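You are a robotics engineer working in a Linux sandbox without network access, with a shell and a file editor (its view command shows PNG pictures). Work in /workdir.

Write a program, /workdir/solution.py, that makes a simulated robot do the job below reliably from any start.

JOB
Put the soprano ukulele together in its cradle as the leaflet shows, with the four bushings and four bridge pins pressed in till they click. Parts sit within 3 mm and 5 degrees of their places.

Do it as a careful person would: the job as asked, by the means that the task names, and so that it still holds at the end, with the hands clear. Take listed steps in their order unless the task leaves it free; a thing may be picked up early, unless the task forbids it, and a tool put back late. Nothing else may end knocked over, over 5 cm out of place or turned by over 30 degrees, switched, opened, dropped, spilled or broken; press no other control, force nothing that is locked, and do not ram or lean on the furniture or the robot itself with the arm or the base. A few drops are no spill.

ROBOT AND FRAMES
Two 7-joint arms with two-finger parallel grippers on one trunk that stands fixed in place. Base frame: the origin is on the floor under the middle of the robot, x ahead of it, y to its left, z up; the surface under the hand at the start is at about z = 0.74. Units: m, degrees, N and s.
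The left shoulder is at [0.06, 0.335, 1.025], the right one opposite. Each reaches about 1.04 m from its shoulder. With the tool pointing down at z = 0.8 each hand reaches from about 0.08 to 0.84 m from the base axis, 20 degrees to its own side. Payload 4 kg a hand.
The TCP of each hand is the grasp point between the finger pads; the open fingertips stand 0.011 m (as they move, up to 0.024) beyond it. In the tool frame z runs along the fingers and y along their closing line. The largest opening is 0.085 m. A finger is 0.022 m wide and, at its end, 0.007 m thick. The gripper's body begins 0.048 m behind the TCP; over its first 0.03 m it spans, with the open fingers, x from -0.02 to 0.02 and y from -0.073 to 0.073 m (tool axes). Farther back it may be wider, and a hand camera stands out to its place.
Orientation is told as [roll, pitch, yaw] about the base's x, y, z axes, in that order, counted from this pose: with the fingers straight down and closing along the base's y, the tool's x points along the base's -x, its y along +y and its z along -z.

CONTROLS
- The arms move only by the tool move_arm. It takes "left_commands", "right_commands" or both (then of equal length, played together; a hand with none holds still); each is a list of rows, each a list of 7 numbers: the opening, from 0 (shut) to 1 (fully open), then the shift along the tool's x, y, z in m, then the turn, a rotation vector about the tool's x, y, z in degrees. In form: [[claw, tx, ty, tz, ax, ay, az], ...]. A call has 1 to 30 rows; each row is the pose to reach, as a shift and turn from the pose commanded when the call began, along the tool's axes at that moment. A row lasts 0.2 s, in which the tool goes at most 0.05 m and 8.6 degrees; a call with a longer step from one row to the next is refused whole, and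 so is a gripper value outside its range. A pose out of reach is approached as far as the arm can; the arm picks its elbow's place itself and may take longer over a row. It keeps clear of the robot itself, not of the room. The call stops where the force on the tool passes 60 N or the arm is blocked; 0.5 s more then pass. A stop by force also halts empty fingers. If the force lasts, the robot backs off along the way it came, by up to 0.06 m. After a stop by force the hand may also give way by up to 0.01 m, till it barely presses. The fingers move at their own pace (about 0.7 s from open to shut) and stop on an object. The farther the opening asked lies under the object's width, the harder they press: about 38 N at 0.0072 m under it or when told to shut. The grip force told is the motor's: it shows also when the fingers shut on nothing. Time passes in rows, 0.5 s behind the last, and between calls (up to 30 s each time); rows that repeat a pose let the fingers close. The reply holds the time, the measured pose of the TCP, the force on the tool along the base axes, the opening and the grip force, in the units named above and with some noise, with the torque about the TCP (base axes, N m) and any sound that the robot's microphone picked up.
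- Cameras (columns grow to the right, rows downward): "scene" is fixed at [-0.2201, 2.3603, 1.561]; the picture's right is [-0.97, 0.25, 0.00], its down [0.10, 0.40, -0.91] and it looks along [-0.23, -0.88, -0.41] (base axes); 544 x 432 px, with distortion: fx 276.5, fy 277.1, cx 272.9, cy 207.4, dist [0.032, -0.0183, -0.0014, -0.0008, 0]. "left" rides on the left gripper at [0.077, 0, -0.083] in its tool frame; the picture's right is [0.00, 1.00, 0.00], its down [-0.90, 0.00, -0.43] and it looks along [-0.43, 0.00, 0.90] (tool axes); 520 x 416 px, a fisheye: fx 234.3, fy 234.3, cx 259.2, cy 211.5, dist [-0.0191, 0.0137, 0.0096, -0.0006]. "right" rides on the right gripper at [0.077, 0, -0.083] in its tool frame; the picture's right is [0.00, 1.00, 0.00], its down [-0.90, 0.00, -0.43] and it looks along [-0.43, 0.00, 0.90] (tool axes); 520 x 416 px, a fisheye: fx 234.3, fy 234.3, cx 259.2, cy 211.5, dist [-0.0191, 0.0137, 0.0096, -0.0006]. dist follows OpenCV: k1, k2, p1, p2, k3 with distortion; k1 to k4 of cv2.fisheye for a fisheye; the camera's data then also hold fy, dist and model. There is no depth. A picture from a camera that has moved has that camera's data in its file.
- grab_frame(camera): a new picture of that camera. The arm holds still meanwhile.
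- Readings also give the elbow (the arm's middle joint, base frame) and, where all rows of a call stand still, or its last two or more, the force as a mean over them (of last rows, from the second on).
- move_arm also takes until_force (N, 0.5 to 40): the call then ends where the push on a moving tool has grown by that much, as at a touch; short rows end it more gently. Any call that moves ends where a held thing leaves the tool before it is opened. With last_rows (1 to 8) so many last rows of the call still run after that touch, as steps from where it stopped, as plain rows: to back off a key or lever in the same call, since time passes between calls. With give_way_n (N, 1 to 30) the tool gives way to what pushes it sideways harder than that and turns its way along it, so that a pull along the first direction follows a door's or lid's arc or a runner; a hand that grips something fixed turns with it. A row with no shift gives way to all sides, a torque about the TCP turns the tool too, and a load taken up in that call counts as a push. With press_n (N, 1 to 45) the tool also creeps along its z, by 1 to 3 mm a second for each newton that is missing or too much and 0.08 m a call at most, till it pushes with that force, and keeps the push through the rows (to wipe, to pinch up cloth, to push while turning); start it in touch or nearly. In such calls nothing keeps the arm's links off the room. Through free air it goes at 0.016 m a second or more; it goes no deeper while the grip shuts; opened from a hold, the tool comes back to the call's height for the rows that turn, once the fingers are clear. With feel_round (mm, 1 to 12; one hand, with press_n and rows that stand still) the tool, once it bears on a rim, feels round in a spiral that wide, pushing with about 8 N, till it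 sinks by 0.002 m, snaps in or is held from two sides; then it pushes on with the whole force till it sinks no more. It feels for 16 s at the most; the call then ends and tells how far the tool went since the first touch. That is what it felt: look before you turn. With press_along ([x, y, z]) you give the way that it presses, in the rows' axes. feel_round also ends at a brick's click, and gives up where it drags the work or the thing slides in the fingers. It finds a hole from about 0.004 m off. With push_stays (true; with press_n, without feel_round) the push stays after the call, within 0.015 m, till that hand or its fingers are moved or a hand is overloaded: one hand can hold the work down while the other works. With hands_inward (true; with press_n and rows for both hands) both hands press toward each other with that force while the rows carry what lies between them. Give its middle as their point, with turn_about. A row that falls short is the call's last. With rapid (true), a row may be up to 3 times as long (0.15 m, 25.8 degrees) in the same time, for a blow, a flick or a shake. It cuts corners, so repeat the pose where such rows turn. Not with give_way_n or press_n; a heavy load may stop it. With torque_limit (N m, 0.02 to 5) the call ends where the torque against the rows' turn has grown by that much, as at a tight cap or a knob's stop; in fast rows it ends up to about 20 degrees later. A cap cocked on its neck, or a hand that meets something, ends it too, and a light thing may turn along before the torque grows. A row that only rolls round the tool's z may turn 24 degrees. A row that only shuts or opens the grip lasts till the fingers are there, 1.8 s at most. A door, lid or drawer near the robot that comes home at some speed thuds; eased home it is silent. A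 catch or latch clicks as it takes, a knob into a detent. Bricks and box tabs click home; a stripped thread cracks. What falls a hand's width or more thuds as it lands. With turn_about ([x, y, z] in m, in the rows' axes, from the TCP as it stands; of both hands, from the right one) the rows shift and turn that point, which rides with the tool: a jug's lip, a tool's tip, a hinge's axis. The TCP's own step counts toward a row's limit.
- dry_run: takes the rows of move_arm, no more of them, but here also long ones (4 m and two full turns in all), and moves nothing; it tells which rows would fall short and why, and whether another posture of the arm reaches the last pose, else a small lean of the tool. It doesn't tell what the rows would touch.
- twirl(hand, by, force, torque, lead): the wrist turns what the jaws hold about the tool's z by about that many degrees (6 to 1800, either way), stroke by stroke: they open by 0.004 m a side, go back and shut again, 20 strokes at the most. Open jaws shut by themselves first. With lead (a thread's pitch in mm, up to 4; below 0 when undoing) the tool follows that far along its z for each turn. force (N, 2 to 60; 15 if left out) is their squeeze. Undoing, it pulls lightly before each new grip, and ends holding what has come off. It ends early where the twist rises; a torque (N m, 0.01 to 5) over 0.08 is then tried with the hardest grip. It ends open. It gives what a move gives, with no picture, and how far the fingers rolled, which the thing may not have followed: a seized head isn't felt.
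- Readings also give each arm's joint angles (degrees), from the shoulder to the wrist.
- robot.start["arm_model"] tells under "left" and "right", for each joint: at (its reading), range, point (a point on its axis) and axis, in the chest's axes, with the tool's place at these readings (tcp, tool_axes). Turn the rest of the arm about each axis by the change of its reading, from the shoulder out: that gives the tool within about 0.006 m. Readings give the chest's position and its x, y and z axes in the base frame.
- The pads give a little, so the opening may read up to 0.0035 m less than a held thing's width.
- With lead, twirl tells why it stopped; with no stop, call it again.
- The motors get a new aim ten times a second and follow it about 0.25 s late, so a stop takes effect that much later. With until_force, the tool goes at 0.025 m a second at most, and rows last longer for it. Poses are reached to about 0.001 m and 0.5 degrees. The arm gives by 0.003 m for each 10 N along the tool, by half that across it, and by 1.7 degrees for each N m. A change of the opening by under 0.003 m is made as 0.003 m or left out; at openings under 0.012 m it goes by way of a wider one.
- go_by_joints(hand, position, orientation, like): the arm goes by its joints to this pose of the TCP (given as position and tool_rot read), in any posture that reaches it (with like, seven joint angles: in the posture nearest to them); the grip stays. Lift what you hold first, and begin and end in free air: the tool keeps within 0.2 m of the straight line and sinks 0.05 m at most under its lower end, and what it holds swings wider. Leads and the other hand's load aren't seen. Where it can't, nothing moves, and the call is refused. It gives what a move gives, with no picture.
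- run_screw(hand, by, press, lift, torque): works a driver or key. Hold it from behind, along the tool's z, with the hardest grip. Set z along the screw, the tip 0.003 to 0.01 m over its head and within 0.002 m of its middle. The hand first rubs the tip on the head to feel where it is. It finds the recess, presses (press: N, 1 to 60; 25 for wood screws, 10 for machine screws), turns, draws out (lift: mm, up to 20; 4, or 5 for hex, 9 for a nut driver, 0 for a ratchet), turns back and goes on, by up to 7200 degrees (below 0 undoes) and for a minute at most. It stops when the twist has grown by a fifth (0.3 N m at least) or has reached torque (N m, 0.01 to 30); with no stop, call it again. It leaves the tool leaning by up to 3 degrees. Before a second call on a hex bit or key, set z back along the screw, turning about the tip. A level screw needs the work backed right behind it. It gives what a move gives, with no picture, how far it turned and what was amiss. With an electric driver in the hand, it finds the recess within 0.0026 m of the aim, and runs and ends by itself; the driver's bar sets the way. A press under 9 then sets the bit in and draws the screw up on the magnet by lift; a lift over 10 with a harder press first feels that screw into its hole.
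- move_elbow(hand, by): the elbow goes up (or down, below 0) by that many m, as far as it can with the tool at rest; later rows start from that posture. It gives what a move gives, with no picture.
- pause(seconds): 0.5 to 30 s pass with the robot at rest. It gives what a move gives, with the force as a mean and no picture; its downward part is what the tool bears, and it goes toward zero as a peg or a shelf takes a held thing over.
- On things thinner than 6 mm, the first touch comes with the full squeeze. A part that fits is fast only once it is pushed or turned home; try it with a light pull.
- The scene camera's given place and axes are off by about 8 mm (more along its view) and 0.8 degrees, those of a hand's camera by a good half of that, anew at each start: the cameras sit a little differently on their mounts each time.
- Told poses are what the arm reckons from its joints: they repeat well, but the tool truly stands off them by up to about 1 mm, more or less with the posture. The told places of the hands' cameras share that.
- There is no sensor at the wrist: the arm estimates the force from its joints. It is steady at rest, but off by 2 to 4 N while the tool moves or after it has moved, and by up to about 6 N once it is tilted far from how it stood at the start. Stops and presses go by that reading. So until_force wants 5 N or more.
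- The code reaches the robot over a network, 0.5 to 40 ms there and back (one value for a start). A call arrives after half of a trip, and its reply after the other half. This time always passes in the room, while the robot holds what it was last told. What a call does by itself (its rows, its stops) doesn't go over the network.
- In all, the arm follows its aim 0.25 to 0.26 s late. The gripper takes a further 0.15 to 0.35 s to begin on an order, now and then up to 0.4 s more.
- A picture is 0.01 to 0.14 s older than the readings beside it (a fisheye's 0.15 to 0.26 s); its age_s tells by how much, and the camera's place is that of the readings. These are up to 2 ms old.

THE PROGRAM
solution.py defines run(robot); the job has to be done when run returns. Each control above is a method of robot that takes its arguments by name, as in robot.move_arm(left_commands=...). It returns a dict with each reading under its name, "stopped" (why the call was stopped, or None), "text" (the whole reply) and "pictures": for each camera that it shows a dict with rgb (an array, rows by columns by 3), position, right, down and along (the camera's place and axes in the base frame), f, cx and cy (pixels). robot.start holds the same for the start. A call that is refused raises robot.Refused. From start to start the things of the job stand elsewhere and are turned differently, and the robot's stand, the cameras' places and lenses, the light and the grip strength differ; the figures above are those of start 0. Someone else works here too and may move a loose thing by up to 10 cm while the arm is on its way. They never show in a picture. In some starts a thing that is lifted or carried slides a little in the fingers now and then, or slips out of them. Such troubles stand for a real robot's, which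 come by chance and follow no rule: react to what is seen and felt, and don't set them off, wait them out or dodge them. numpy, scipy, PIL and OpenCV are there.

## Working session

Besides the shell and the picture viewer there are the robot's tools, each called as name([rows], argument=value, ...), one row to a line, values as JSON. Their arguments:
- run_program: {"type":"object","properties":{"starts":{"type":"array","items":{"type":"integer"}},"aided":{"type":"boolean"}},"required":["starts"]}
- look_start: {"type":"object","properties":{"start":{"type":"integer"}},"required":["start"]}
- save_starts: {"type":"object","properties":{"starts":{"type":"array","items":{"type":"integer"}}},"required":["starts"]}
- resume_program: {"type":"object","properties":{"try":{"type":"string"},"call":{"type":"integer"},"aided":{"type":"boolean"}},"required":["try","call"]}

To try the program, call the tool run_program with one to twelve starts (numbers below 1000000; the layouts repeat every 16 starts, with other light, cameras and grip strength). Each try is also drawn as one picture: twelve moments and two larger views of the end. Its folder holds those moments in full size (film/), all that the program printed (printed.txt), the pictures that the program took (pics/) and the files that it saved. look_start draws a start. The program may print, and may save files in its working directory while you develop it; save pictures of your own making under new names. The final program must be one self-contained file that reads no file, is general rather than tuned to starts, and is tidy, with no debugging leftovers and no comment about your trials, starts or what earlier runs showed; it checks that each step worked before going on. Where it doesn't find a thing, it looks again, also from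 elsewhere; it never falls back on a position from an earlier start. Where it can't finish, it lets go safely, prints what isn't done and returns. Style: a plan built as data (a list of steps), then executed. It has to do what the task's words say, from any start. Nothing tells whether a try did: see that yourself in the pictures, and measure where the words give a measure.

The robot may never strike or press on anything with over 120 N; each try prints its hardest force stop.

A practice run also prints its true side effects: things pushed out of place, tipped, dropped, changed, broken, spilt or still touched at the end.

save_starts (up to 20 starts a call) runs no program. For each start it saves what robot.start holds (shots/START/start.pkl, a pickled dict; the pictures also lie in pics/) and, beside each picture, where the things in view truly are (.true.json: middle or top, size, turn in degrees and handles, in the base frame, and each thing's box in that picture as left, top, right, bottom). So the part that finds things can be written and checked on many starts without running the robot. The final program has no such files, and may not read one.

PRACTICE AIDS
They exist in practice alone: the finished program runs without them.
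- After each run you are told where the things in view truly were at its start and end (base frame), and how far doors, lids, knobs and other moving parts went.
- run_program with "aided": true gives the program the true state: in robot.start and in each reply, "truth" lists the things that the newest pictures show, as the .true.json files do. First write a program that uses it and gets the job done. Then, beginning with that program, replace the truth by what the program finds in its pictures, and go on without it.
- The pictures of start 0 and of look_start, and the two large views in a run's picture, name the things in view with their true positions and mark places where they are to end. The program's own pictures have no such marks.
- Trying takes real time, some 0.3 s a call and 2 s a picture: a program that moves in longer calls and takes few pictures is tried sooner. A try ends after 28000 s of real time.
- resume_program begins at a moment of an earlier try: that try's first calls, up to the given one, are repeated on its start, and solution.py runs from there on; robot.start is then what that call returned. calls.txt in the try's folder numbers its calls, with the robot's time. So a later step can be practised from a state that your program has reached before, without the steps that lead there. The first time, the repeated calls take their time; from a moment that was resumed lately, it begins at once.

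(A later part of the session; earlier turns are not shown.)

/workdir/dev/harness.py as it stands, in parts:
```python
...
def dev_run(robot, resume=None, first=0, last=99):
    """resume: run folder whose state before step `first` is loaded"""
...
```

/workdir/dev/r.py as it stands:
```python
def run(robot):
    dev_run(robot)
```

```bash
cd /workdir && wc -l src/* && cat dev/go.sh dev/build.sh && cat dev/harness.py && cat dev/r_fb2.py && cat dev/r_drop.py
```

```text
    95 src/10_geometry.py
   307 src/20_vision.py
   133 src/30_shapes.py
   212 src/33_kit.py
   242 src/35_search.py
   263 src/40_hand.py
   174 src/50_bench.py
   695 src/60_work.py
    56 src/90_run.py
  2177 total
#!/bin/bash
# usage: go.sh [run first [last [DEV]]]
cd /workdir
if [ -z "$1" ]; then printf 'def run(robot):\n    dev_run(robot)\n' > dev/r.py
else R=$(ls -d runs/$1* | head -1); [ -d runs/$1 ] && R=runs/$1; R=$(basename $R)
printf 'def run(robot):\n    DEV.update(%s)\n    dev_run(robot, "%s", %d, %d)\n' "${4:-dict()}" $R $2 ${3:-99} > dev/r.py
python3 -c "import pickle;print('$R', 'call', pickle.load(open('runs/$R/state_%02d.pkl'%$2,'rb'))['call'])"; fi
dev/build.sh 90 dev/harness.py dev/r.py
#!/bin/bash
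# usage: build.sh upto extra...
cd /workdir; up=$1; shift
files=$(ls src/[0-9]*.py | awk -v u=$up '{n=substr($0,5,2); if (n<=u) print}')
cat $files "$@" > solution.py; python3 -m py_compile solution.py && wc -l solution.py


# ---- dev harness
import pickle as _pk, time as _tm, traceback as _tb, sys as _sys, io as _io
np.set_printoptions(precision=2, suppress=True, linewidth=200)
LOG = []; DEV = {}; _NOTES = open('notes.txt', 'w'); _R = {}; _TRACE = open('trace.txt', 'w')
def _fmt(a):
    if isinstance(a, (float, np.floating)): return '%.2f' % a
    return str(a)
def note(*a):
    a = list(a)
    for i, x in enumerate(a):
        if isinstance(x, Fit):
            G = a[i + 1]; axes = a[i + 2] if len(a) > i + 2 else G
            a = a[:i] + [as_six(inv(axes) @ x.pose @ inv(G) @ axes), x.scores, '#%d' % (len(LOG) - 1)]
            LOG[-1].setdefault('fits', []).append((a[0], a[1], x.pose, G)); break
    r = _R.get('r')
    _NOTES.write('%4d %6.1f ' % (r.n if r else 0, r.t if r else 0) + ' '.join(map(_fmt, a)) + '\n'); _NOTES.flush()
_print = print
def print(*a):
    if not DEV.get('quiet') or a[0].startswith('Could'): _print(*a)
    note('PRINT', *a)
def _logged_look(self):
    g = self.robot.grab_frame(camera=self.side)
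    view = View(g['pictures'][self.side], self)
    self.tool = view.tool
    view.entry = dict(side=self.side, pic=g['pictures'][self.side], gap=self.gap, truth=g.get('truth'), mount=self.mount, told_mount=self.told_mount, balance=self.balance, t=self.reply.get('t'), n=len(LOG))
    LOG.append(view.entry)
    return view
Hand.look = _logged_look
def dump(**more):
    _pk.dump((LOG, more), open('log.pkl', 'wb'))
def truth(reply, name):
    return [(t['centre'], t['yaw'], t['tilt']) for t in reply.get('truth') or [] if name in t['name']]
_T0 = _tm.time()
class _TimeUp(BaseException): pass
class _Counting:
    """wraps the robot: counts calls, notes sounds and stops"""
    def __init__(s, robot): s._r = robot; s.n = 0; s.t = 0; s.start = robot.start; s.Refused = robot.Refused; _R['r'] = s
    def __getattr__(s, k):
        f = getattr(s._r, k)
        def g(*a, **kw):
            if _tm.time() - _T0 > DEV.get('limit', 1500): raise _TimeUp()
            r = f(*a, **kw); s.n += 1; s.t = r.get('t', s.t)
            ex = [l[:230] for l in r['text'].split('\n') if not l.startswith(('left_', 'right_', 'chest', 't:')) and 'joints allow' not in l and 'changed by as much' not in l and k != 'grab_frame']
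            if ex: note('   >', *ex)
            side = 'left' if 'left_commands' in kw or kw.get('hand') == 'left' else 'right'
            if k != 'grab_frame':
                rows = kw.get(side + '_commands', [[0]])
                _TRACE.write('%4d %6.1f %s %s rows %d open %.1f %s | pos %s rot %s gap %.1f grip %.0f F %s elb %.0f j %s\n' % (s.n, s.t, k[:5], side[0], len(rows), rows[-1][0] * 85,
                    {a: b for a, b in kw.items() if a in ('until_force', 'press_n')} or '', np.array(r[side + '_position']) * 1000, np.array(r[side + '_tool_rot']),
                    r[side + '_finger_gap'] * 1000, r[side + '_grip_force'], np.array(r[side + '_ft_force']), r[side + '_elbow'][2] * 1000, np.round(r[side + '_joint angles']).astype(int))); _TRACE.flush()
            return r
        return g
def _kinds(): return {k.name: k for k in KINDS + [BODIES]} | {k.name + str(k.forms.index(k)): k for k in TOPPLED}
def _kname(k): return k.name + (str(k.forms.index(k)) if k.righted else '')
def save_state(b, plan, name):
    P = lambda p: (_kname(p.kind), p.pose, p.fitted)
    d = dict(board=b.board, body=b.body.pose if b.body else None, parts=[P(p) for p in b.parts], call=_R['r'].n,
             joints={s[0]: b.parts.index(s[2].part) for s in plan if s[1] is Work.assemble and s[2].part in b.parts},
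             hands={k: {a: v for a, v in h.__dict__.items() if a not in ('robot', 'reply', 'first_view', 'arm', 'load')} | {'arm': h.arm.__dict__} for k, h in b.hands.items()})
    _pk.dump(d, open('state_%s.pkl' % name, 'wb'))
def load_state(robot, plan, path):
    d = _pk.load(open(path, 'rb')); b = Work.__new__(Work); K = _kinds()
    b.board = d['board']; b.body = None if d['body'] is None else Part(BODIES, d['body'], True); b.doubts = []; b.views = []; b.done = []; b.failed = []; b.bias = {}; b.goal = np.eye(4)
    b.parts = [Part(K[n], T, f) for n, T, f in d['parts']]; b.hands = {}; robot.n = d['call']
    for s in plan:
        if s[0] in d['joints']: s[2].part = b.parts[d['joints'][s[0]]]; b.done += [s[2]] * s[2].part.fitted
    r = robot.pause(seconds=0.5)
    for k, hd in d['hands'].items():
        h = Hand.__new__(Hand); h.__dict__.update(hd); h.arm = Arm.__new__(Arm); h.arm.__dict__.update(hd['arm']); h.robot = robot; h.load = h.held = None; h.read(r); b.hands[k] = h
    return b
class _Dropped(BaseException): pass
_play = Hand.play
def _dropping_play(self, path, gain=0.4, **options):
    """dev only: opens the fingers after so many rows of a carry"""
    k = DEV.get('rows')
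    if k is None or not self.load: return _play(self, path, gain, **options)
    if options: k = 0; path = [self.aim]
    if k >= len(path):
        DEV['rows'] -= len(path); return _play(self, path, gain, **options)
    k = min(k, 26); DEV['rows'] = None; path = (path + [path[-1]] * 4)[:k + 4]
    rows = [[(self.opening if i < k else min(self.gap + 12, 85)) / 85, *(as_six(inv(self.aim) @ T) * [0.001, 0.001, 0.001, 1, 1, 1]).tolist()] for i, T in enumerate(path)]
    self.read(self.robot.move_arm(**{self.side + '_commands': rows})); self.aim = self.tool; part = self.load; self.load = None; self.opening = self.gap
    raise _Dropped(self, part)
Hand.play = _dropping_play
_insert = Work.insert
def _flagged_insert(self, hand, joint):
    todo = DEV.get('drop', {}).get(joint.name)
    if todo is not None and DEV.pop('pending', None): note('RECOVERED', joint.name)
    if todo and isinstance(todo[0], tuple):
        spot = apply(self.board, todo.pop(0)); T = pose(spot - apply(hand.tool @ hand.held, hand.load.kind.shape.middle)) @ hand.tool
        T = hand.in_reach(T, 712); R = self.relief(without=hand.load)
        while not R.leaves_room(shift(z=-4) @ T, hand.gap + 12) or R.gap(apply(T @ hand.held, hand.load.kind.shape.bulk)) < 4: T = shift(z=2) @ T
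        self.go(hand, T); part = hand.load; hand.fingers(hand.gap + 12); raise _Dropped(hand, part)
    if todo:
        if joint.name in DEV.setdefault('origin', {}): 
            with suppress(Short): self.go(hand, hand.in_reach(shift(z=45) @ DEV['origin'][joint.name] @ inv(hand.held), 705))
        else: DEV['origin'][joint.name] = hand.tool @ hand.held
        DEV['rows'] = todo.pop(0)
    try: return _insert(self, hand, joint)
    finally: DEV['rows'] = None
Work.insert = _flagged_insert
def _with_drops(action, work, *a):
    while True:
        try: return action(work, *a)
        except _Dropped as d:
            DEV['pending'] = True; work.recover(*d.args, Lost('DROPPED'))
def _truths(name, entries, board):
    T = {}
    for e in entries:
        for t in e['truth'] or []:
            if t['name'].endswith(name): T[tuple(apply(inv(board), np.array(t['centre']) * 1000).round().astype(int).tolist())] = (round(t['yaw'] + 90), t['tilt'])
    return T
def _belief(w, p): return '%s %s yaw %.0f sure %.2f' % (_kname(p.kind), apply(inv(w.board), p.middle).round(), heading(p.pose[:, 0]), p.sureness)
_search = Work.search_near
def _noted_search(self, kind, point):
    n = len(self.parts); k = len(LOG); t0 = _tm.time(); _search(self, kind, point)
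    note('SEARCH', [_belief(self, p) for p in self.parts[n:]], 'truth', _truths(kind.name, LOG[k:], self.board), '#%d' % (k + 1), 'views', len(LOG) - k, 'real %.0f' % (_tm.time() - t0))
Work.search_near = _noted_search
_locate = Work.locate
def _noted_locate(self, kind):
    n = len(self.parts); k = len(LOG)
    try: _locate(self, kind)
    finally:
        if len(LOG) > k: note('STOCK', [_belief(self, p) for p in self.parts[n:]], 'truth', _truths(kind.name, LOG[k:], self.board), '#%d' % (len(LOG) - 1))
Work.locate = _noted_locate
_examine = Work.examine
def _noted_examine(self, hand, part):
    try: return _examine(self, hand, part)
    finally:
        T = _truths(part.kind.name, LOG[-2:], self.board); c = apply(inv(self.board), part.middle)
        if T and (part.sureness < 1 or part.kind.righted): note('BELIEF', _belief(self, part), 'truth', min(T.items(), key=lambda i: norm(np.array(i[0]) - c)), '#%d' % (len(LOG) - 1))
Work.examine = _noted_examine
def spoil(work, kind, turns, aside=True):
    """dev only: turns the next part of a kind over, by so many quarter turns, and forgets it"""
    hand = work.take_hand(kind.side); part = min(work.loose(kind), key=lambda p: work.awkwardness(hand, p))
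    forms = kind.forms
    if kind.long:
        part.kind = forms[1]; work.take(hand, part, work.choose_grip(hand, part)); work.hand_over(hand); turns = aside = 0
    for k in range(turns):
        if len(forms) == 3: part.kind = replace(forms[2] if k == 0 else forms[1], righted=forms[1] if k == 0 else forms[2])
        else: part.kind = forms[0].toppled(forms[0].shape, 6, 180); part.kind.righted = forms[1]
        grip = work.choose_grip(hand, part); work.take(hand, part, grip); work.turn_over(hand)
    if aside:
        grip = work.choose_grip(hand, part); work.take(hand, part, grip); work.lay_aside(hand)
    work.parts.remove(part); work.search_near(kind, part.middle)
def rel(A, B): return as_six(inv(A) @ B)
def dev_run(robot, resume=None, first=0, last=99):
    """resume: run folder whose state before step `first` is loaded"""
    robot = _Counting(robot); plan = make_plan(); t0 = _tm.time()
    work = load_state(robot, plan, '/workdir/runs/%s/state_%02d.pkl' % (resume, first)) if resume else Work(robot)
    try:
        for n, (what, action, *arguments) in enumerate(plan):
            if first <= n <= last and n not in DEV.get("skip", ()):
                if n >= 6: save_state(work, plan, '%02d' % n)
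                note('==== step', n, what, 'real %.0f' % (_tm.time() - t0))
                if n in DEV.get('spoil', {}): spoil(work, arguments[0].kind, *DEV['spoil'][n])
                def traced(*a):
                    try: _with_drops(action, *a)
                    except Exception as e:
                        if not isinstance(e, Trouble): note(_tb.format_exc())
                        raise
                if not attempt(work, what, traced, *arguments) and (not (DEV.get('drop') or DEV.get('spoil')) or n in (7, 8, 14)): break
                if action is Work.take_stock: note([(p.kind.name, rel(work.board, p.pose)[:3].round().tolist(), round(p.sureness, 2)) for p in work.parts if p.sureness < 1])
        save_state(work, plan, '%02d' % (min(last, len(plan) - 1) + 1))
    except _TimeUp:
        note('PRINT TIME UP'); _print('time up in step', n)
    except Exception:
        note(_tb.format_exc()); _print('step', n, _tb.format_exc()[-120:])
    finally:
        dump(body=work.board)
    return work, plan
def run(robot):
    DEV['spoil'] = {8: (1,)}
    dev_run(robot, None, 0, 8)
def run(robot):
    rng = np.random.default_rng(int(abs(sum(robot.start['left_position'])) * 1e4) + SEED)
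    DEV['drop'] = {k: rng.integers(0, top, n).tolist() for k, (n, top) in PLAN.items()}
    DEV['skip'] = SKIP; DEV['quiet'] = True; DEV['limit'] = 2200; note('DROPS', DEV['drop'])
    dev_run(robot, None, 0, LAST)
SEED = 7
PLAN = {'the neck': (1, 16), 'the fretboard': (2, 16), 'the nut': (1, 16), 'bushing 1': (2, 14), 'the bridge': (1, 16), 'the saddle': (2, 14), 'pin 1': (2, 30)}
SKIP, LAST = (11, 12, 13), 16
```

```bash
cd /workdir && cat src/60_work.py
```

```text
# ---------------------------------------------------------------- taking and fitting parts

@dataclass(eq=False)
class Joint:
    """A place that a part goes to."""
    name: str
    kind: Kind
    base: Kind
    landmarks: Shape        # what shows of the base when the part's turn comes
    seat: np.ndarray        # the part's pose in the base's frame
    entry: float            # how high over its seat the part meets its guides
    guided: float           # under this height its guides have surely taken it
    lookout: tuple = (0, 0, 22)     # where, from its entry, it is held for a first look
    drop: float = np.inf    # so they have if it gets this far under the highest rim that it has rested on
    release: float = -2.0   # how far down the fingers take it
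    push_at: float = 0.0    # the y on the part at which it is pressed home
    clicks: bool = False    # whether it has to be pressed in till it clicks
    part: Part = None


# Where each hand turns parts over: x, y, z in the body's frame, and the yaw of the tool.
STAGES = {"left": (0, 138, 0, 90), "right": (0, -198.5, 5, 180)}

PITCHES = (0, 30, -25, 48, 65)      # of the tool, for getting at a part beside something

# part: its pose, spun to suit the grip; proper: whether it can be fitted or turned over with that grip;
# way: how it is dragged, if the fingers are only set on it
Grip = namedtuple("Grip", "tool width opening part proper way", defaults=(False, None))


def upright_grip(kind, place):
    x, y, z, yaw = kind.grip
    return above(place @ turn(X, -kind.tip), x, y, z + fingertip(kind.width), yaw)


def reachable_grip(hand, kind, place, goal):
    """The tool's pose for taking a part, leaned as far as needed, and whether it then also reaches a goal.

    The higher pad still reaches the usual depth.
    """
    here, there, pivot = upright_grip(kind, place), upright_grip(kind, goal), Z * fingertip(kind.width)
    lean = inv(here) @ hand.leaning(here, pivot)
    for_both = inv(there) @ hand.leaning(there @ lean, pivot, pitching=100) if kind in (NECKS, FRETBOARDS) else lean
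    reaches = hand.arm.stretch(here @ for_both) < 718
    lean = for_both if reaches else lean
    pitch, roll = abs(lean[2, :2])
    return pose((kind.width / 2 * roll - 11 * pitch) * here[:3, 2]) @ here @ lean, reaches


def proper_grips(hand, part, goal):
    """The grips with which a part can be fitted or turned over, the handiest first."""
    kind, grips = part.kind, []
    spins = [0] if kind.tip else range(0, 360, kind.period or 30)
    level = part.pose if kind.period or kind.tip else part.pose @ turn(Z, -heading(part.pose[:, 0]))
    places = sorted((level @ turn(Z, spin) for spin in spins), key=lambda T: -upright_grip(kind, T)[0, 0])
    for place, slide in product(places, kind.slides if kind.long else [shift()]):
        tool, reaches = reachable_grip(hand, kind, place @ slide @ slide, goal @ slide @ slide)
        grips += [Grip(tool, kind.width, kind.width + play, place, reaches) for play in (12, 6)]
    return grips


def pitched(frame, point, pitch, opening):
    """The tool pitched over, with its fingertips at a point of a level frame: if steeply, with their lowest edge."""
    edge = 9 * np.sign(pitch) if abs(pitch) > 20 else 0
    return above(frame, *point) @ turn(Y, pitch) @ shift(edge, 0, -fingertip(opening))


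def round_about(part, step):
    """Level frames at a part's middle, or a pin's ball: (degrees off its axes, frame, its bulk there)."""
    for yaw in range(0, 360, step):
        frame = pose(part.pose[:3, 3] if part.kind is PINS else part.middle) @ turn(Z, heading(part.pose[:, 0]) + yaw)
        yield min(yaw % 90, -yaw % 90), frame, apply(inv(frame) @ part.pose, part.kind.shape.bulk)


def rough_grips(part):
    """Grips that only serve to get a part away from something, the firmest first."""
    grips = []
    for pitch, (skew, frame, bulk) in product(PITCHES, round_about(part, 90 if part.kind.period else 15)):
        end = max(bulk[:, 0].max() + (-4 if pitch else 6), 1) if part.kind.period else 1 if pitch else 9.5
        places = list(np.linspace(-end, end, 3 + 2 * int(end / 10) + 4 * (pitch == 0)))
        if part.kind is PINS and np.ptp(bulk[:, 1]) < 8:
            places += [along * np.sign(bulk[:, 0].mean()) for along in ((2,) if pitch else (11, 14, 17, 20))]
        for x in places:
            near = bulk[abs(bulk[:, 0] - x) < 11]
            if len(near) and np.ptp(near[:, 1]) < (14 if part.kind is PINS and pitch else 75):
                low, high = near.min(0), near.max(0)
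                shoulder = min(near[abs(near[:, 1] - side) < 2, 2].max() for side in (low[1], high[1]))
                width, depth = high[1] - low[1], max(low[2] + (1.5 if pitch else 0.5), shoulder - 12)
                tool = pitched(frame, (x, (low[1] + high[1]) / 2, depth), pitch, width)
                looseness = abs(pitch) / 40 + skew / 45 + 1.2 * min(abs(x) / end, 1.3) ** 2
                grips.append((looseness, Grip(tool, width, width + 6, part.pose)))
    return [grip for _, grip in sorted(grips, key=lambda item: item[0])]


def drags(part, relief):
    """Ways to draw a part out of a corner with the shut fingertips set on it, those toward the most room first."""
    bulk, shares = apply(part.pose, part.kind.shape.bulk), np.linspace(0, 1, 6)[:, None]
    span = (-65, 65) if part.kind.long else (-40, 40)
    surroundings = Plot(pose(part.middle), span, span, 4).points
    ways = [way for way in (25 * frame[:3, 0] for _, frame, _ in round_about(part, 15))
            if (relief.gap(bulk + (shares * way)[:, None]) > min(relief.gap(bulk), 0) - 1.5).all()]
    for way in sorted(ways, key=lambda way: relief.under(surroundings + way).mean())[:6]:
        for pitch, (_, frame, points) in product((0, 12, -12, *PITCHES[1:]), round_about(part, 30)):
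            steep, top = abs(pitch) > 20, points[points[:, 2] > points[:, 2].max() - 1.5]
            ends = (top[:, 0].min(), top[:, 0].max()) + np.array([-1, 1]) * (-3 if steep else 5)
            for x in (np.mean(ends), *ends):
                near = top[abs(top[:, 0] - x) < (4 if steep else 11)]
                if len(near):
                    tool = pitched(frame, (x, near[:, 1].mean(), near[:, 2].max() + 1.5 * steep), pitch, 0)
                    if all(relief.leaves_room(pose(step) @ tool, 0, 0.5) for step in shares * way):
                        yield Grip(tool, 0, 0, part.pose, way=way)


def squared(kind, held):
    """A part's pose in the tool's frame once the pads have centred it and squared it up; a broad one keeps its list."""
    tip = shift(z=fingertip(kind.width))
    upright = upright_grip(kind, np.eye(4)) @ tip
    kept = (1, 0, 1, kind.width > 20, 1, 0)
    return tip @ inv(upright @ nudge(as_six(inv(upright) @ inv(held) @ tip) * kept))


def upended(kind, held):
    """A flat part's pose in the tool's frame once the pads have stood it on its edge."""
    face, middle = held[:3, 2], apply(held, kind.shape.middle)
    return shift(y=-middle[1]) @ about(middle, toward(face, Y if face[1] > 0 else -Y)) @ held


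def slid(hand):
    """How much deeper than usual a held pin sits between the fingers."""
    return hand.held[0, 3] - PINS.grip[1] if hand.load.kind is PINS else 0


def levelled(part):
    """A part's pose were it turned about its middle to lie flat."""
    up = max(((part.pose @ turn(X, -tip))[:3, 2] for tip in part.kind.lyings), key=lambda axis: axis[2])
    return about(part.middle, toward(up, Z)) @ part.pose


def place_anew(part, views):
    """Finds a part in some close pictures; unless they clearly say otherwise, it is taken to lie flat."""
    kind, flat = part.kind, levelled(part)
    spread = [3, 3, kind.height_doubt if len(views) > 1 else 0.4, 0.3, 0.3, 5]
    seen = best_fit(views, kind.shape, flat, kind.slides, spread)
    if part.sureness < 1 and kind.period and (len(views) > 1 or kind.long):
        free = best_fit(views, kind.shape, part.pose, kind.slides[:3], [3, 3, 2, 5, 5, 5])
        note("free", kind.name, free, flat)
        if free.score > seen.score + 0.07:
            seen = free
    note("examine", kind.name, seen, part.pose)
    if seen.scores[0] < 0.8 * kind.least or seen.scores[-1] < 0.5 * kind.least:
        raise Doubtful("it is not where it was seen")
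    part.pose = seen.pose


def recognise(part, views):
    """Decides from some close pictures which way up and which way round a part lies."""
    fits = []
    for form in part.kind.forms:
        spins = (0, 180) if form.period == 360 and not form.long else (0,)
        if abs(form.shape.middle[2] - part.kind.shape.middle[2]) < 0.1:
            for spin in spins:
                seen = fit(views, form.shape, part.pose @ turn(Z, spin), [1, 1, 0.4, 0.3, 0.3, 3], (3, 2, 2))
                fits.append((seen._replace(score=seen.score - 0.05 * bool(spin)), form))
    seen, part.kind = likeliest(views, fits)
    part.pose = seen.pose


def misfit(part, seat):
    """How far a part is from a pose: across and up in millimetres, and in degrees."""
    off = inv(seat) @ part.pose
    way = apply(off, part.kind.shape.middle) - part.kind.shape.middle
    period = part.kind.period
    spin = (roll_of(off) + period / 2) % period - period / 2 if period else 0
    return norm(way[:2]), way[2], np.hypot(angle_between(off[:3, 2], Z), spin)


class Work(Bench):
    """The assembly, one part at a time."""

    def __init__(self, robot):
        super().__init__(robot)
        self.body = None
        self.done = []                  # the joints that have their parts
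        self.failed = []                # poses of the tool at which a grip came to nothing
        self.goal = np.eye(4)           # where the part in hand is to be carried
        self.bias = {}                  # for each kind, how far from the first try the last part went in

    def base_of(self, joint):
        if self.body is None:
            self.body = Part(BODIES, self.board, fitted=True)
        return next(part for part in [self.body] + self.parts if part.kind is joint.base)

    def seat_of(self, joint):
        return self.base_of(joint).pose @ joint.seat

    def choose_grip(self, hand, part):
        """The handiest grip that has room and has not failed; if it can be helped, one that keeps the part in sight."""
        relief = self.relief(without=part)

        def failures(grip):
            return sum(np.less(gap_between(grip.tool, tool), (6, 25)).all() for tool in self.failed)

        def options():
            proper = proper_grips(hand, part, self.goal) if hand.side == part.kind.side else []
            for grips in (proper, rough_grips(part)):
                roomy = [grip for grip in grips if relief.leaves_room(grip.tool, grip.opening)
                         and relief.gap(apply(grip.tool, between_pads(grip.opening))) > -2]
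                yield from sorted(roomy, key=lambda grip: (
                    not grip.proper, not relief.in_sight((grip.tool @ hand.mount)[:3, 3], part.middle)))
            yield from drags(part, relief)

        for allowed in range(3):
            for grip in options():
                if failures(grip) == allowed and (grip.proper or hand.arm.reaches(grip.tool)):
                    return grip
        raise Doubtful("there is no room for the fingers beside it")

    def awkwardness(self, hand, part):
        """0 if a hand can take a part to fit it, 1 if only to lay it aside, 2 if it can only drag it, else 3."""
        try:
            grip = self.choose_grip(hand, part)
        except Trouble:
            return 3
        return 0 if grip.proper else 1 if grip.way is None else 2

    def dropped_in(self, part, joint):
        """Whether a part has fallen into a joint's place by itself."""
        across, up, angle = misfit(part, self.seat_of(joint))
        return part is not joint.part and part.kind is joint.kind and across < 2.5 and up < joint.guided and angle < 10

    def choose(self, joint):
        """The part to go for next, and the hand for that: the one that fits it, unless the other gets at it better."""
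        hand, seat = self.hands[joint.kind.side], self.seat_of(joint)[:3, 3]
        ranks = {part: 0 if self.dropped_in(part, joint) else self.awkwardness(hand, part)
                 for part in self.loose(joint.kind)}
        part = min(ranks, key=lambda part: (part is not joint.part, part.sureness < 0.25,
                                            norm((part.middle - seat)[:2]) > 40, ranks[part]))
        for other in self.hands.values():
            if other is not hand and ranks[part] > 1 and self.awkwardness(other, part) < ranks[part]:
                return part, self.take_hand(other.side)
        return part, self.take_hand(hand.side)

    def examine(self, hand, part):
        """Looks at a loose part from straight above and from just short of taking it; returns the grip for it."""
        kind, views = part.kind, []
        for back, up in [(60, 35)] if kind is PINS else [(60, 35), (0, 16)]:
            grip = self.choose_grip(hand, part)
            spot = hand.in_reach(shift(z=up) @ grip.tool @ shift(x=-back), 719)
            while not self.relief().leaves_room(shift(z=-6) @ spot, grip.opening):
                spot = hand.in_reach(shift(z=4) @ spot, 719)
            with self.trying(grip):
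                if back:
                    hand.travel(spot, self.height(CLEAR), grip.opening)
                else:
                    self.go(hand, spot, grip.opening)
            views += witnesses([hand.look()], part.middle, self.relief(without=part))
            if views:
                if kind is PINS:
                    self.notice_pins(views[0], part.middle)
                place_anew(part, views)
        if part.sureness < 1 and views and len(kind.forms) > 1:
            recognise(part, views)
        return self.choose_grip(hand, part)

    @contextmanager
    def trying(self, grip):
        """Remembers a grip if what is done for it goes wrong."""
        try:
            yield
        except Trouble:
            self.failed.append(grip.tool)
            raise

    def feel_floor(self, hand, grip):
        """Lowers the open fingers onto what a thin part lies on; returns the grip for that height."""
        growth = fingertip(grip.width) - fingertip(grip.opening)
        rise = shift(z=hand.feel(shift(z=-2 - growth) @ grip.tool) - 1.3)
        if rise[2, 3] > 3.5:
            raise Lost("something is in the way of the fingers")
        note("floor", rise[2, 3], hand.force)
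        hand.move(rise @ grip.tool)
        return grip._replace(tool=rise @ grip.tool, part=rise @ grip.part)

    def take(self, hand, part, grip):
        """Grips a part and lifts it off."""
        kind = part.kind
        with self.trying(grip):
            self.go(hand, hand.in_reach(shift(z=14) @ grip.tool, 719), grip.opening)
            if grip.way is not None:
                self.drag(hand, grip)
            if kind.thin:
                grip = self.feel_floor(hand, grip)
            elif hand.lower(grip.tool, 8, pace=4) > 2:
< truncated lines 296-405 >
... face @ shift(y=along)) @ shift(x=-35)
        other.travel(self.upright(taking @ shift(z=-150)), self.height(CLEAR), 65)
        other.move(taking @ shift(z=-40))
        other.move(taking @ shift(z=3.5), pace=4, until_force=8)
        other.fingers(0)
        note("passed", other.gap, other.force, hand.force, as_six(inv(taking) @ other.tool))
        if other.gap > 30:
            hand.fingers(65)
            part.kind, other.load, other.held, other.least_gap = kind, part, inv(other.tool) @ face, 20
        else:
            other.fingers(65)
        for each in sorted((hand, other), key=lambda each: bool(each.load)):
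            each.move(each.tool @ shift(z=-150))
            each.move(self.upright(each.tool))
            if each.load:
                self.lay_aside(each)
            self.park(each)

    def measure_hold(self, hand, taken, view):
        """Finds in a picture how a part sits in the fingers."""
        kind = hand.load.kind
        pivot = shift(z=fingertip(kind.width))
        starts = [shift(x) for x in (0, 3, -3, 6, -6)]
        spread = [1, 0.3, 0.4, 1, 2, 1] if kind.period == 360 else [1, 0, 0.3, 0, 0.5, 0]
        if kind.long:
            swings = [about((inv(taken) @ pivot)[:3, 3], turn(X, angle)) for angle in (-7, 7, -14, 14, -21, 21)]
            starts = kind.slides[:3] + swings
        if kind is PINS:
            pivot, starts, spread = pose(taken[:3, 3]), [turn(X, tip) for tip in (5, 0, 10)], [1.5, 0.2, 0.15, 0, 4, 1]
        seen = best_fit([view.riding()], kind.in_hand or kind.shape, taken, starts, spread, (4, 3, 2, 2), pivot)
        note("hold", kind.name, seen._replace(pose=hand.tool @ seen.pose), hand.tool @ taken, hand.tool @ pivot)
        hand.held = seen.pose if seen.score > 0.25 else taken

    def bare(self, part, views):
        """Some pictures, less the parts that have been fitted on top of one."""
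        later = [other for other in self.parts if other.fitted and other.pose[2, 3] > part.pose[2, 3] + 2]
        return [view.behind([s for other in later for s in other.kind.shape.solids_at(other.pose)]) for view in views]

    def measure_base(self, joint, views, covered=False):
        """Finds anew where a joint's base lies, and tells whether it showed; what has been fitted moves with it."""
        base = self.base_of(joint)
        level = self.height(sum(done.seat[2, 3] for done in self.done if done.part is base))
        guess = shift(*base.pose[:2, 3], base.pose[2, 3] if covered else level) @ turn(Z, heading(base.pose[:, 0]))
        seen = fit(self.bare(base, views), joint.landmarks, guess, [1.5, 1.5, 0.1 if covered else 0.7, 0.1, 0.1, 0.5])
        note("base", joint.base.name, seen, guess, self.seat_of(joint))
        if seen.score < 0.3:
            return False
        base.pose = seen.pose
        for done in self.done:
            if done.base is joint.base is not BODIES:
                done.part.pose = self.seat_of(done)
        return True

    def tool_at(self, hand, joint, height):
        """The tool's pose when the held part is at a height over its seat."""
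        return self.seat_of(joint) @ shift(z=height) @ inv(hand.held)

    def line_up(self, hand, joint, taken):
        """Brings the held part just over its place, and measures both until the pictures ask for no more change."""
        kind, lookout = joint.kind, self.seat_of(joint) @ shift(z=joint.entry) @ shift(*joint.lookout) @ inv(hand.held)
        if hand.tool[2, 2] < -0.7:
            self.go(hand, self.upright(lookout) if kind is PINS else lookout)
        if max(gap_between(hand.aim, lookout)) > 3:
            hand.move(lookout, settle=3)
        first = hand.look()
        self.measure_hold(hand, taken, first)
        if kind is PINS and not (-3 < slid(hand) < 1.6 and -0.22 < self.tool_at(hand, joint, 0)[2, 2] < 0.1):
            raise Trouble("it has slid in the fingers")
        hand.move(self.tool_at(hand, joint, joint.entry + 16))
        for _ in range(3):
            hand.poise(self.tool_at(hand, joint, joint.entry + (9 if kind is PINS else 6)), pace=4, until_force=8)
            entry, latest = self.tool_at(hand, joint, joint.entry), hand.look()
            if kind is not PINS:        # a pin's point does not show against the bridge
                self.measure_hold(hand, taken, latest)
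            if not self.measure_base(joint, [view.behind(kind.shape.solids_at(view.tool @ hand.held))
                                             for view in (first, latest)]):
                raise Trouble(f"the {joint.base.name} is not where it was")
            if max(gap_between(entry, self.tool_at(hand, joint, joint.entry))) < 2.5:
                return

    def insert(self, hand, joint):
        """Lines the held part up with its place, tries lightly here and there till it goes in, and lets it go."""
        taken, rim, hand.clicked = hand.held, 0, False
        for offsets in joint.kind.tries:
            self.line_up(hand, joint, taken)
            release = joint.release + slid(hand)
            for x, y, spin in np.add(offsets, self.bias.get(joint.kind, 0)):
                seated = self.seat_of(joint) @ shift(x, y) @ turn(Z, spin) @ inv(hand.held)
                hand.poise(shift(z=joint.entry + 2) @ seated, pace=4)
                note("poised", as_six(inv(shift(z=joint.entry + 2) @ seated) @ hand.tool), hand.elbow)
                high = hand.lower(shift(z=release) @ seated, 6) + release
                note("lowered", x, y, spin, high, hand.force, as_six(inv(seated) @ hand.tool))
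                if joint.clicks and release + 1.2 < high < joint.entry - 2:
                    high = hand.lower(at_height(hand.tool, seated[2, 3] + release), 9) + release
                    note("again", high, hand.force, as_six(inv(seated) @ hand.tool))
                rim = max(rim, min(high, joint.entry + 1))
                if high < max(joint.guided, rim - joint.drop):
                    if joint.kind is PINS:      # the fingers have to open above its neighbour
                        hand.move(at_height(hand.tool, seated[2, 3] + release + 3.3), pace=4)
                        note("raised", hand.tool[2, 3] - seated[2, 3])
                    joint.part, hand.load.pose = hand.load, hand.tool @ hand.held
                    self.bias[joint.kind] = np.clip(np.subtract((x, y, spin), offsets[0]), -0.8, 0.8)
                    hand.fingers(joint.kind.width + 7)
                    hand.rise(22)
                    return
                hand.move(at_height(hand.aim, seated[2, 3] + joint.entry + 3), pace=4, settle=0, until_force=8)
        raise Trouble("it does not go in")

    def upright(self, tool):
        """A pose that is pitched over, pitched back till the tool points down, a little higher."""
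        return shift(z=25) @ pose(tool[:3, 3]) @ turn(Z, heading(tool[:3, 1]) - 90) @ DOWN

    def over_seat(self, joint, z):
        """The tool pointing down at a height over the spot at which a part is pressed."""
        frame = self.base_of(joint).pose @ pose(joint.seat[:3, 3])
        return above(frame, 0, joint.push_at, z, joint.kind.grip[3])

    def touch(self, hand, joint):
        """Sets the fingertips on a part, close astride a tuner's post; returns their pose were it home."""
        opening = 6 if joint.kind is BUSHINGS else 0
        home = self.over_seat(joint, (3.7 if joint.kind is PINS else 0) + fingertip(opening))
        home = hand.leaning(home, Z * fingertip(opening), 712)
        hand.travel(shift(z=20) @ home, hand.tool[2, 3], 2 * opening)
        if opening:
            hand.lower(shift(z=3.5) @ home, 6, pace=4)
            hand.fingers(opening)
            note("astride", hand.tool[2, 3] - home[2, 3], hand.gap, hand.force, hand.reply[hand.side + "_grip_force"])
        hand.lower(shift(z=-4.5) @ home, 6, pace=2)
        note("touch", hand.tool[2, 3] - home[2, 3], hand.gap, hand.force)
        if hand.tool[2, 3] < home[2, 3] - 2.3:
            raise Doubtful("it is not in its place")
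        return home

    def press(self, hand, home, forces):
        """Presses on what the fingers touch, ever harder until it clicks; tells whether it did."""
        for force in forces:
            high = hand.lower(shift(z=-20) @ home, force, pace=1) - 20
            note("pushed", force, high, hand.gap, hand.force, hand.reply[hand.side + "_grip_force"], hand.clicked)
            hand.move(hand.tool)
            if hand.clicked:
                break
        if hand.opening:
            hand.fingers(20)
        hand.rise(22)
        return hand.clicked

    def look_at_place(self, hand, joint):
        """Two pictures of a part's place, from which its base is measured anew."""
        views = []
        for back in (0, 60):
            spot = hand.in_reach(self.over_seat(joint, 45) @ shift(x=-back), 712)
            hand.travel(spot, spot[2, 3], 70)
            views.append(hand.look())
        self.measure_base(joint, [view.behind(joint.kind.shape.solids_at(joint.part.pose)) for view in views],
                          joint.kind is not PINS)
        return views

    def inspect(self, joint, views):
        """Finds a part at its place in some pictures; returns its misfit."""
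        kind, seat, views = joint.kind, self.seat_of(joint), self.bare(joint.part, views)
        seen = fit(views, kind.shape, seat, [1.5, 1.5, 3, 2, 2, 2])
        note("inspect", kind.name, seen, seat)
        if any(fit([view], kind.shape, seen.pose, [0.5, 0.5, 0, 0, 0, 0], NEAR).score < 0.5 * kind.least for view in views):
            raise Lost("it does not show in its place")
        joint.part.pose = seen.pose
        return misfit(joint.part, seat)

    def settle_in(self, hand, joint):
        """Checks a part that was let go in its place, and presses it down if it stands proud."""
        for force in (14, 25, None):
            across, up, angle = self.inspect(joint, self.look_at_place(hand, joint))
            note("misfit", across, up, angle)
            if across < 2 and abs(up) < (1.5 if force == 14 else 2.7) and angle < 3:
                return
            if force is None or across > 3.5 or angle > 15:
                raise Trouble("it does not sit in its place")
            self.press(hand, self.touch(hand, joint), [force])

    def click_in(self, hand, joint):
        """Presses a part that was let go in its place until it clicks."""
        if joint.kind is PINS:
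            hand.move(self.upright(hand.tool))
        for _ in range(3):
            self.look_at_place(hand, joint)
            if self.press(hand, self.touch(hand, joint), (26, 33, 40)):
                return
        raise Stuck("it does not click")

    def fetch(self, hand, part):
        """Takes a part, and tells whether it can be fitted; if not, it is moved to a free place or turned over."""
        grip = self.examine(hand, part)
        self.take(hand, part, grip)
        if not grip.proper:
            self.lay_aside(hand)
        elif part.kind.righted:
            (self.hand_over if part.kind.long else self.turn_over)(hand)
        return hand.load is part

    def let_go(self, hand):
        """Leaves a hand empty, pointing down and clear of the work."""
        if not hand.load:
            hand.fingers(hand.gap + 6)
        hand.rise(25)
        if hand.tool[2, 2] > -0.7:
            hand.move(self.upright(hand.tool))
        if hand.load:
            self.lay_aside(hand)

    def recover(self, hand, part, trouble):
        """Empties the hand after a mishap with a part, and looks for the part if it is gone."""
        if isinstance(trouble, Stuck):
            raise trouble
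        print(f"The {part.kind.name}: {trouble}.")
        note("TROUBLE", as_six(inv(self.board) @ hand.tool))
        point = hand.tool[:3, 3]
        try:
            self.let_go(hand)
        except Lost as slip:
            return self.recover(hand, part, slip)
        if isinstance(trouble, Doubtful):
            self.doubts.append(part)
            point = part.middle
        if isinstance(trouble, Lost):
            self.parts.remove(part)
            self.search_near(part.kind, point)

    def assemble(self, joint):
        """Fits a part, starting anew whenever something goes wrong."""
        self.goal = self.seat_of(joint) @ shift(z=joint.entry + 22)
        for _ in range(16):
            self.locate(joint.kind)
            part, hand = self.choose(joint)
            try:
                if self.dropped_in(part, joint):
                    joint.part, hand.clicked = part, False
                elif self.fetch(hand, part):
                    self.insert(hand, joint)
                else:
                    continue
                (self.click_in if joint.clicks else self.settle_in)(hand, joint)
                part.pose, part.fitted = self.seat_of(joint), True
                self.done.append(joint)
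                return
            except Trouble as trouble:
                self.recover(hand, part, trouble)
        raise Trouble("it went wrong every time")

    def make_way(self, joint):
        """Moves the pins that could not be got at once the part of a joint is in its place."""
        fitted = Part(joint.kind, self.seat_of(joint))
        for _ in range(6):
            pins = [pin for pin in self.loose(PINS) if (abs(apply(inv(fitted.pose), pin.middle)[:2] + (0, 145)) < (60, 155)).all()]
            if not pins:
                return
            hand = self.take_hand(PINS.side)
            try:
                self.take(hand, pins[0], self.examine(hand, pins[0]))
                self.lay_aside(hand, [fitted])
            except Trouble as trouble:
                self.recover(hand, pins[0], trouble)

    def sits(self, joint, views):
        """Whether some pictures show a part within the bounds of its place."""
        try:
            across, up, angle = self.inspect(joint, views)
        except Lost:
            return False
        note("misfit", across, up, angle)
        return np.hypot(across, up) < 3 and angle < 5

    def check(self, *joints):
        """Looks whether some parts that lie close together still sit in their places, and mends what it can."""
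        hand = self.take_hand(joints[0].kind.side)
        hand.rise(30)
        views = self.look_at_place(hand, joints[0])
        for joint in [joint for joint in joints if not self.sits(joint, views)]:
            try:
                self.settle_in(hand, joint)
            except Trouble as trouble:
                if joint.kind not in (NUTS, SADDLES):
                    raise Stuck(f"{joint.name} has left its place") from None
                self.done.remove(joint)
                joint.part.fitted = False
                self.recover(hand, joint.part, trouble)
                self.assemble(joint)

    def stand_clear(self):
        """Empties both hands and takes them away from the work."""
        for hand in self.hands.values() if self.board is not None else ():
            self.let_go(hand)
            self.park(hand)
```

```bash
cd /workdir && sed -n 296,406p src/60_work.py && cat > dev/r_nk.py <<'E'
def run(robot):
    DEV['spoil'] = {7: (1,)}
    dev_run(robot, None, 0, 8)
E
dev/build.sh 90 dev/harness.py dev/r_nk.py
```

```text
                raise Lost("something is in the way of the fingers")
            hand.fingers(0)
            note("grip", hand.gap, hand.tool[2, 3] - grip.tool[2, 3], grip.proper, as_six(inv(self.board) @ grip.tool @ DOWN))
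            hand.least_gap = 0.45 * kind.width if grip.proper else 1.3
            if hand.gap < hand.least_gap:
                raise Lost("the fingers closed on nothing")
            if grip.proper and abs(hand.gap - kind.width) > 0.3 + kind.width / 4:
                raise Doubtful("what the fingers closed on is not as wide as it")
        part.pose, held = grip.part, inv(hand.tool) @ grip.part
        if kind.long and hand.gap < 10:
            held = upended(kind, held)
        hand.load, hand.held = part, squared(kind, held) if grip.proper else held
        hand.rise(12, pace=4, until_force=12)
        if hand.reply["stopped"]:
            hand.move(grip.tool)
            hand.fingers(grip.opening)
            raise Lost("it does not come away")

    def drag(self, hand, grip):
        """Sets the shut fingertips on a part and draws it along."""
        high = hand.feel(shift(z=-4) @ grip.tool)
        hand.move(shift(z=-1.5) @ hand.tool, gain=0)
        note("drag", high - 4, hand.force, grip.way, as_six(inv(self.board) @ grip.tool @ DOWN))
        hand.move(pose(grip.way) @ hand.aim, pace=4, until_force=15, gain=0)
        note("dragged", hand.force, as_six(inv(self.board) @ hand.tool @ DOWN))
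        raise Lost("it had to be drawn out of a corner")

    def glide(self, hand, target):
        """Goes to over a pose of the tool, keeping low over all that is on the way."""
        relief, points = self.relief(without=hand.load), hand_underside(max(hand.gap, hand.opening))
        if hand.load:
            points = np.vstack([points, apply(hand.held, hand.load.kind.shape.bulk)])
        path = [hand.aim] + hand.way_to(target, pace=25)
        needs = [max(T[2, 3], T[2, 3] + 10 - min(relief.gap(apply(V, points)) for V in np.linspace(T, U, 4)))
                 if relief.covers(T[:3, 3]) else max(T[2, 3], self.height(CLEAR))
                 for T, U in zip(path, path[1:] + path[-1:])]
        rows = np.arange(len(path))
        heights = (needs - 25 * np.maximum(abs(rows - rows[:, None] + 0.5) - 1.5, 0)).max(1)
        path = [hand.in_reach(at_height(T, height), 719) for T, height in zip(path, heights)]
        hand.follow(hand.way_to(path[0]) + path[1:])

    def go(self, hand, target, opening=0):
        """Takes a hand and its load to a pose of the tool; a long part is turned only once it is there."""
        hand.opening = opening
        if hand.load and hand.load.kind.long and gap_between(hand.tool, target)[1] > 30:
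            self.glide(hand, pose(target[:3, 3], hand.tool[:3, :3]))
        if norm((target - hand.aim)[:2, 3]) > 3 or gap_between(hand.aim, target)[1] > 3:
            self.glide(hand, target)
        hand.travel(target, hand.aim[2, 3])

    def free_place(self, hand, opening, keep_clear):
        """The tool's pose for setting its load on the nearest free stretch of the workboard or the table, if any."""
        part = replace(hand.load, pose=hand.tool @ hand.held)
        righting = as_six(inv(hand.tool) @ levelled(part) @ inv(hand.held))
        here = hand.tool @ nudge(righting * 25 / max(norm(righting[3:]), 25))
        if part.kind.long:
            here = about(here[:3, 3], turn(Z, 90 - heading(part.pose[:, 1]) % 180)) @ here
        corners, fingers, spread = (apply(here, points) - here[:3, 3] for points in (
            apply(hand.held, part.kind.shape.corners), hand_underside(opening), hand_underside(85)))
        bottom = min(corners[:, 2].min(), fingers[:, 2].min())
        spare = shift(z=2 + max(bottom - spread[:, 2].min(), 0))
        relief = Relief(self.board, [other for other in self.parts if other is not hand.load] + list(keep_clear))
        spots = Plot(self.board, (-230, 130), (-420, 400), 10).points.reshape(-1, 3)
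        arms = (hand.arm, self.hands[part.kind.side].arm)
        for margin in (30, 15, 5):
            patch = Plot(np.eye(4), *zip(corners.min(0)[:2] - margin, corners.max(0)[:2] + margin), 3).points
            for spot in spots[np.argsort(norm(spots - here[:3, 3]))]:
                floor = relief.under(patch + spot)
                target = at_height(pose(spot, here[:3, :3]), floor.max() - bottom)
                if (np.ptp(floor) < 1 and floor.max() < self.height(BOARD + 1) and relief.covers(patch + spot).all()
                        and relief.leaves_room(spare @ target, 85) and max(arm.stretch(target) for arm in arms) < 712):
                    return target
        return at_height(here, relief.under(patch + here[:3, 3]).max() - bottom)

    def lay_aside(self, hand, keep_clear=()):
        """Lays the held part on a free place."""
        part, opening = hand.load, hand.gap + (30 if hand.load.kind.long else 10)
        target = self.free_place(hand, opening, keep_clear)
        self.go(hand, shift(z=10) @ target)
        hand.lower(shift(z=-3) @ target, 6, pace=2)
        part.pose = hand.tool @ hand.held
        hand.fingers(opening)
        hand.rise(25)

    def turn_over(self, hand):
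        """Sets the held part down on top of the instrument, a quarter turn nearer to upright."""
        part, stage = hand.load, apply(self.board, STAGES[hand.side][:3])
        tool = above(self.board, 0, 0, 0, STAGES[hand.side][3]) @ turn(Y, 82)
        corners = apply(tool @ hand.held, part.kind.shape.corners)
        tool = pose(stage - np.r_[corners.mean(0)[:2], corners[:, 2].min()]) @ tool
        self.go(hand, self.upright(shift(z=10) @ tool))
        hand.move(shift(z=10) @ tool)
        high = hand.lower(shift(z=-5) @ tool, 6)
        note("set down", high - 5, hand.force, hand.elbow, hand.joints)
        part.kind = part.kind.righted
        part.pose = pose(stage) @ turn(Z, heading((tool @ hand.held)[:, 0])) @ part.kind.lying(0)
        hand.fingers(hand.gap + 8)
        hand.rise(30)
        hand.move(self.upright(hand.tool))

    def hand_over(self, hand):
        """Passes an upturned long part, on end, to the other hand, which lays it down the right way up."""
        part, kind = hand.load, hand.load.kind.righted
        other, yaw = (self.hands["right"], 90) if hand.side == "left" else (self.hands["left"], -90)
        giving = above(shift(430, 0, self.height(150)), 0, 0, 0, yaw)
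        self.go(hand, giving)
        hand.move(giving @ turn(Y, 90), settle=3)
        face = hand.tool @ hand.held @ pose(part.kind.shape.middle) @ turn(Y, 180) @ pose(-kind.shape.middle)
        along = apply(inv(face), hand.tool[:3, 3])[1] - kind.grip[1]
        taking = upright_grip(kind, face @ shift(y=along)) @ shift(x=-35)
        other.travel(self.upright(taking @ shift(z=-150)), self.height(CLEAR), 65)
2353 solution.py
```

run_program(starts=[1,2,5,8], aided=true)

```text
start 1: the simulator could not run this start; take another

start 2: the simulator could not run this start; take another

start 5: the simulator could not run this start; take another

start 8: the simulator could not run this start; take another
```

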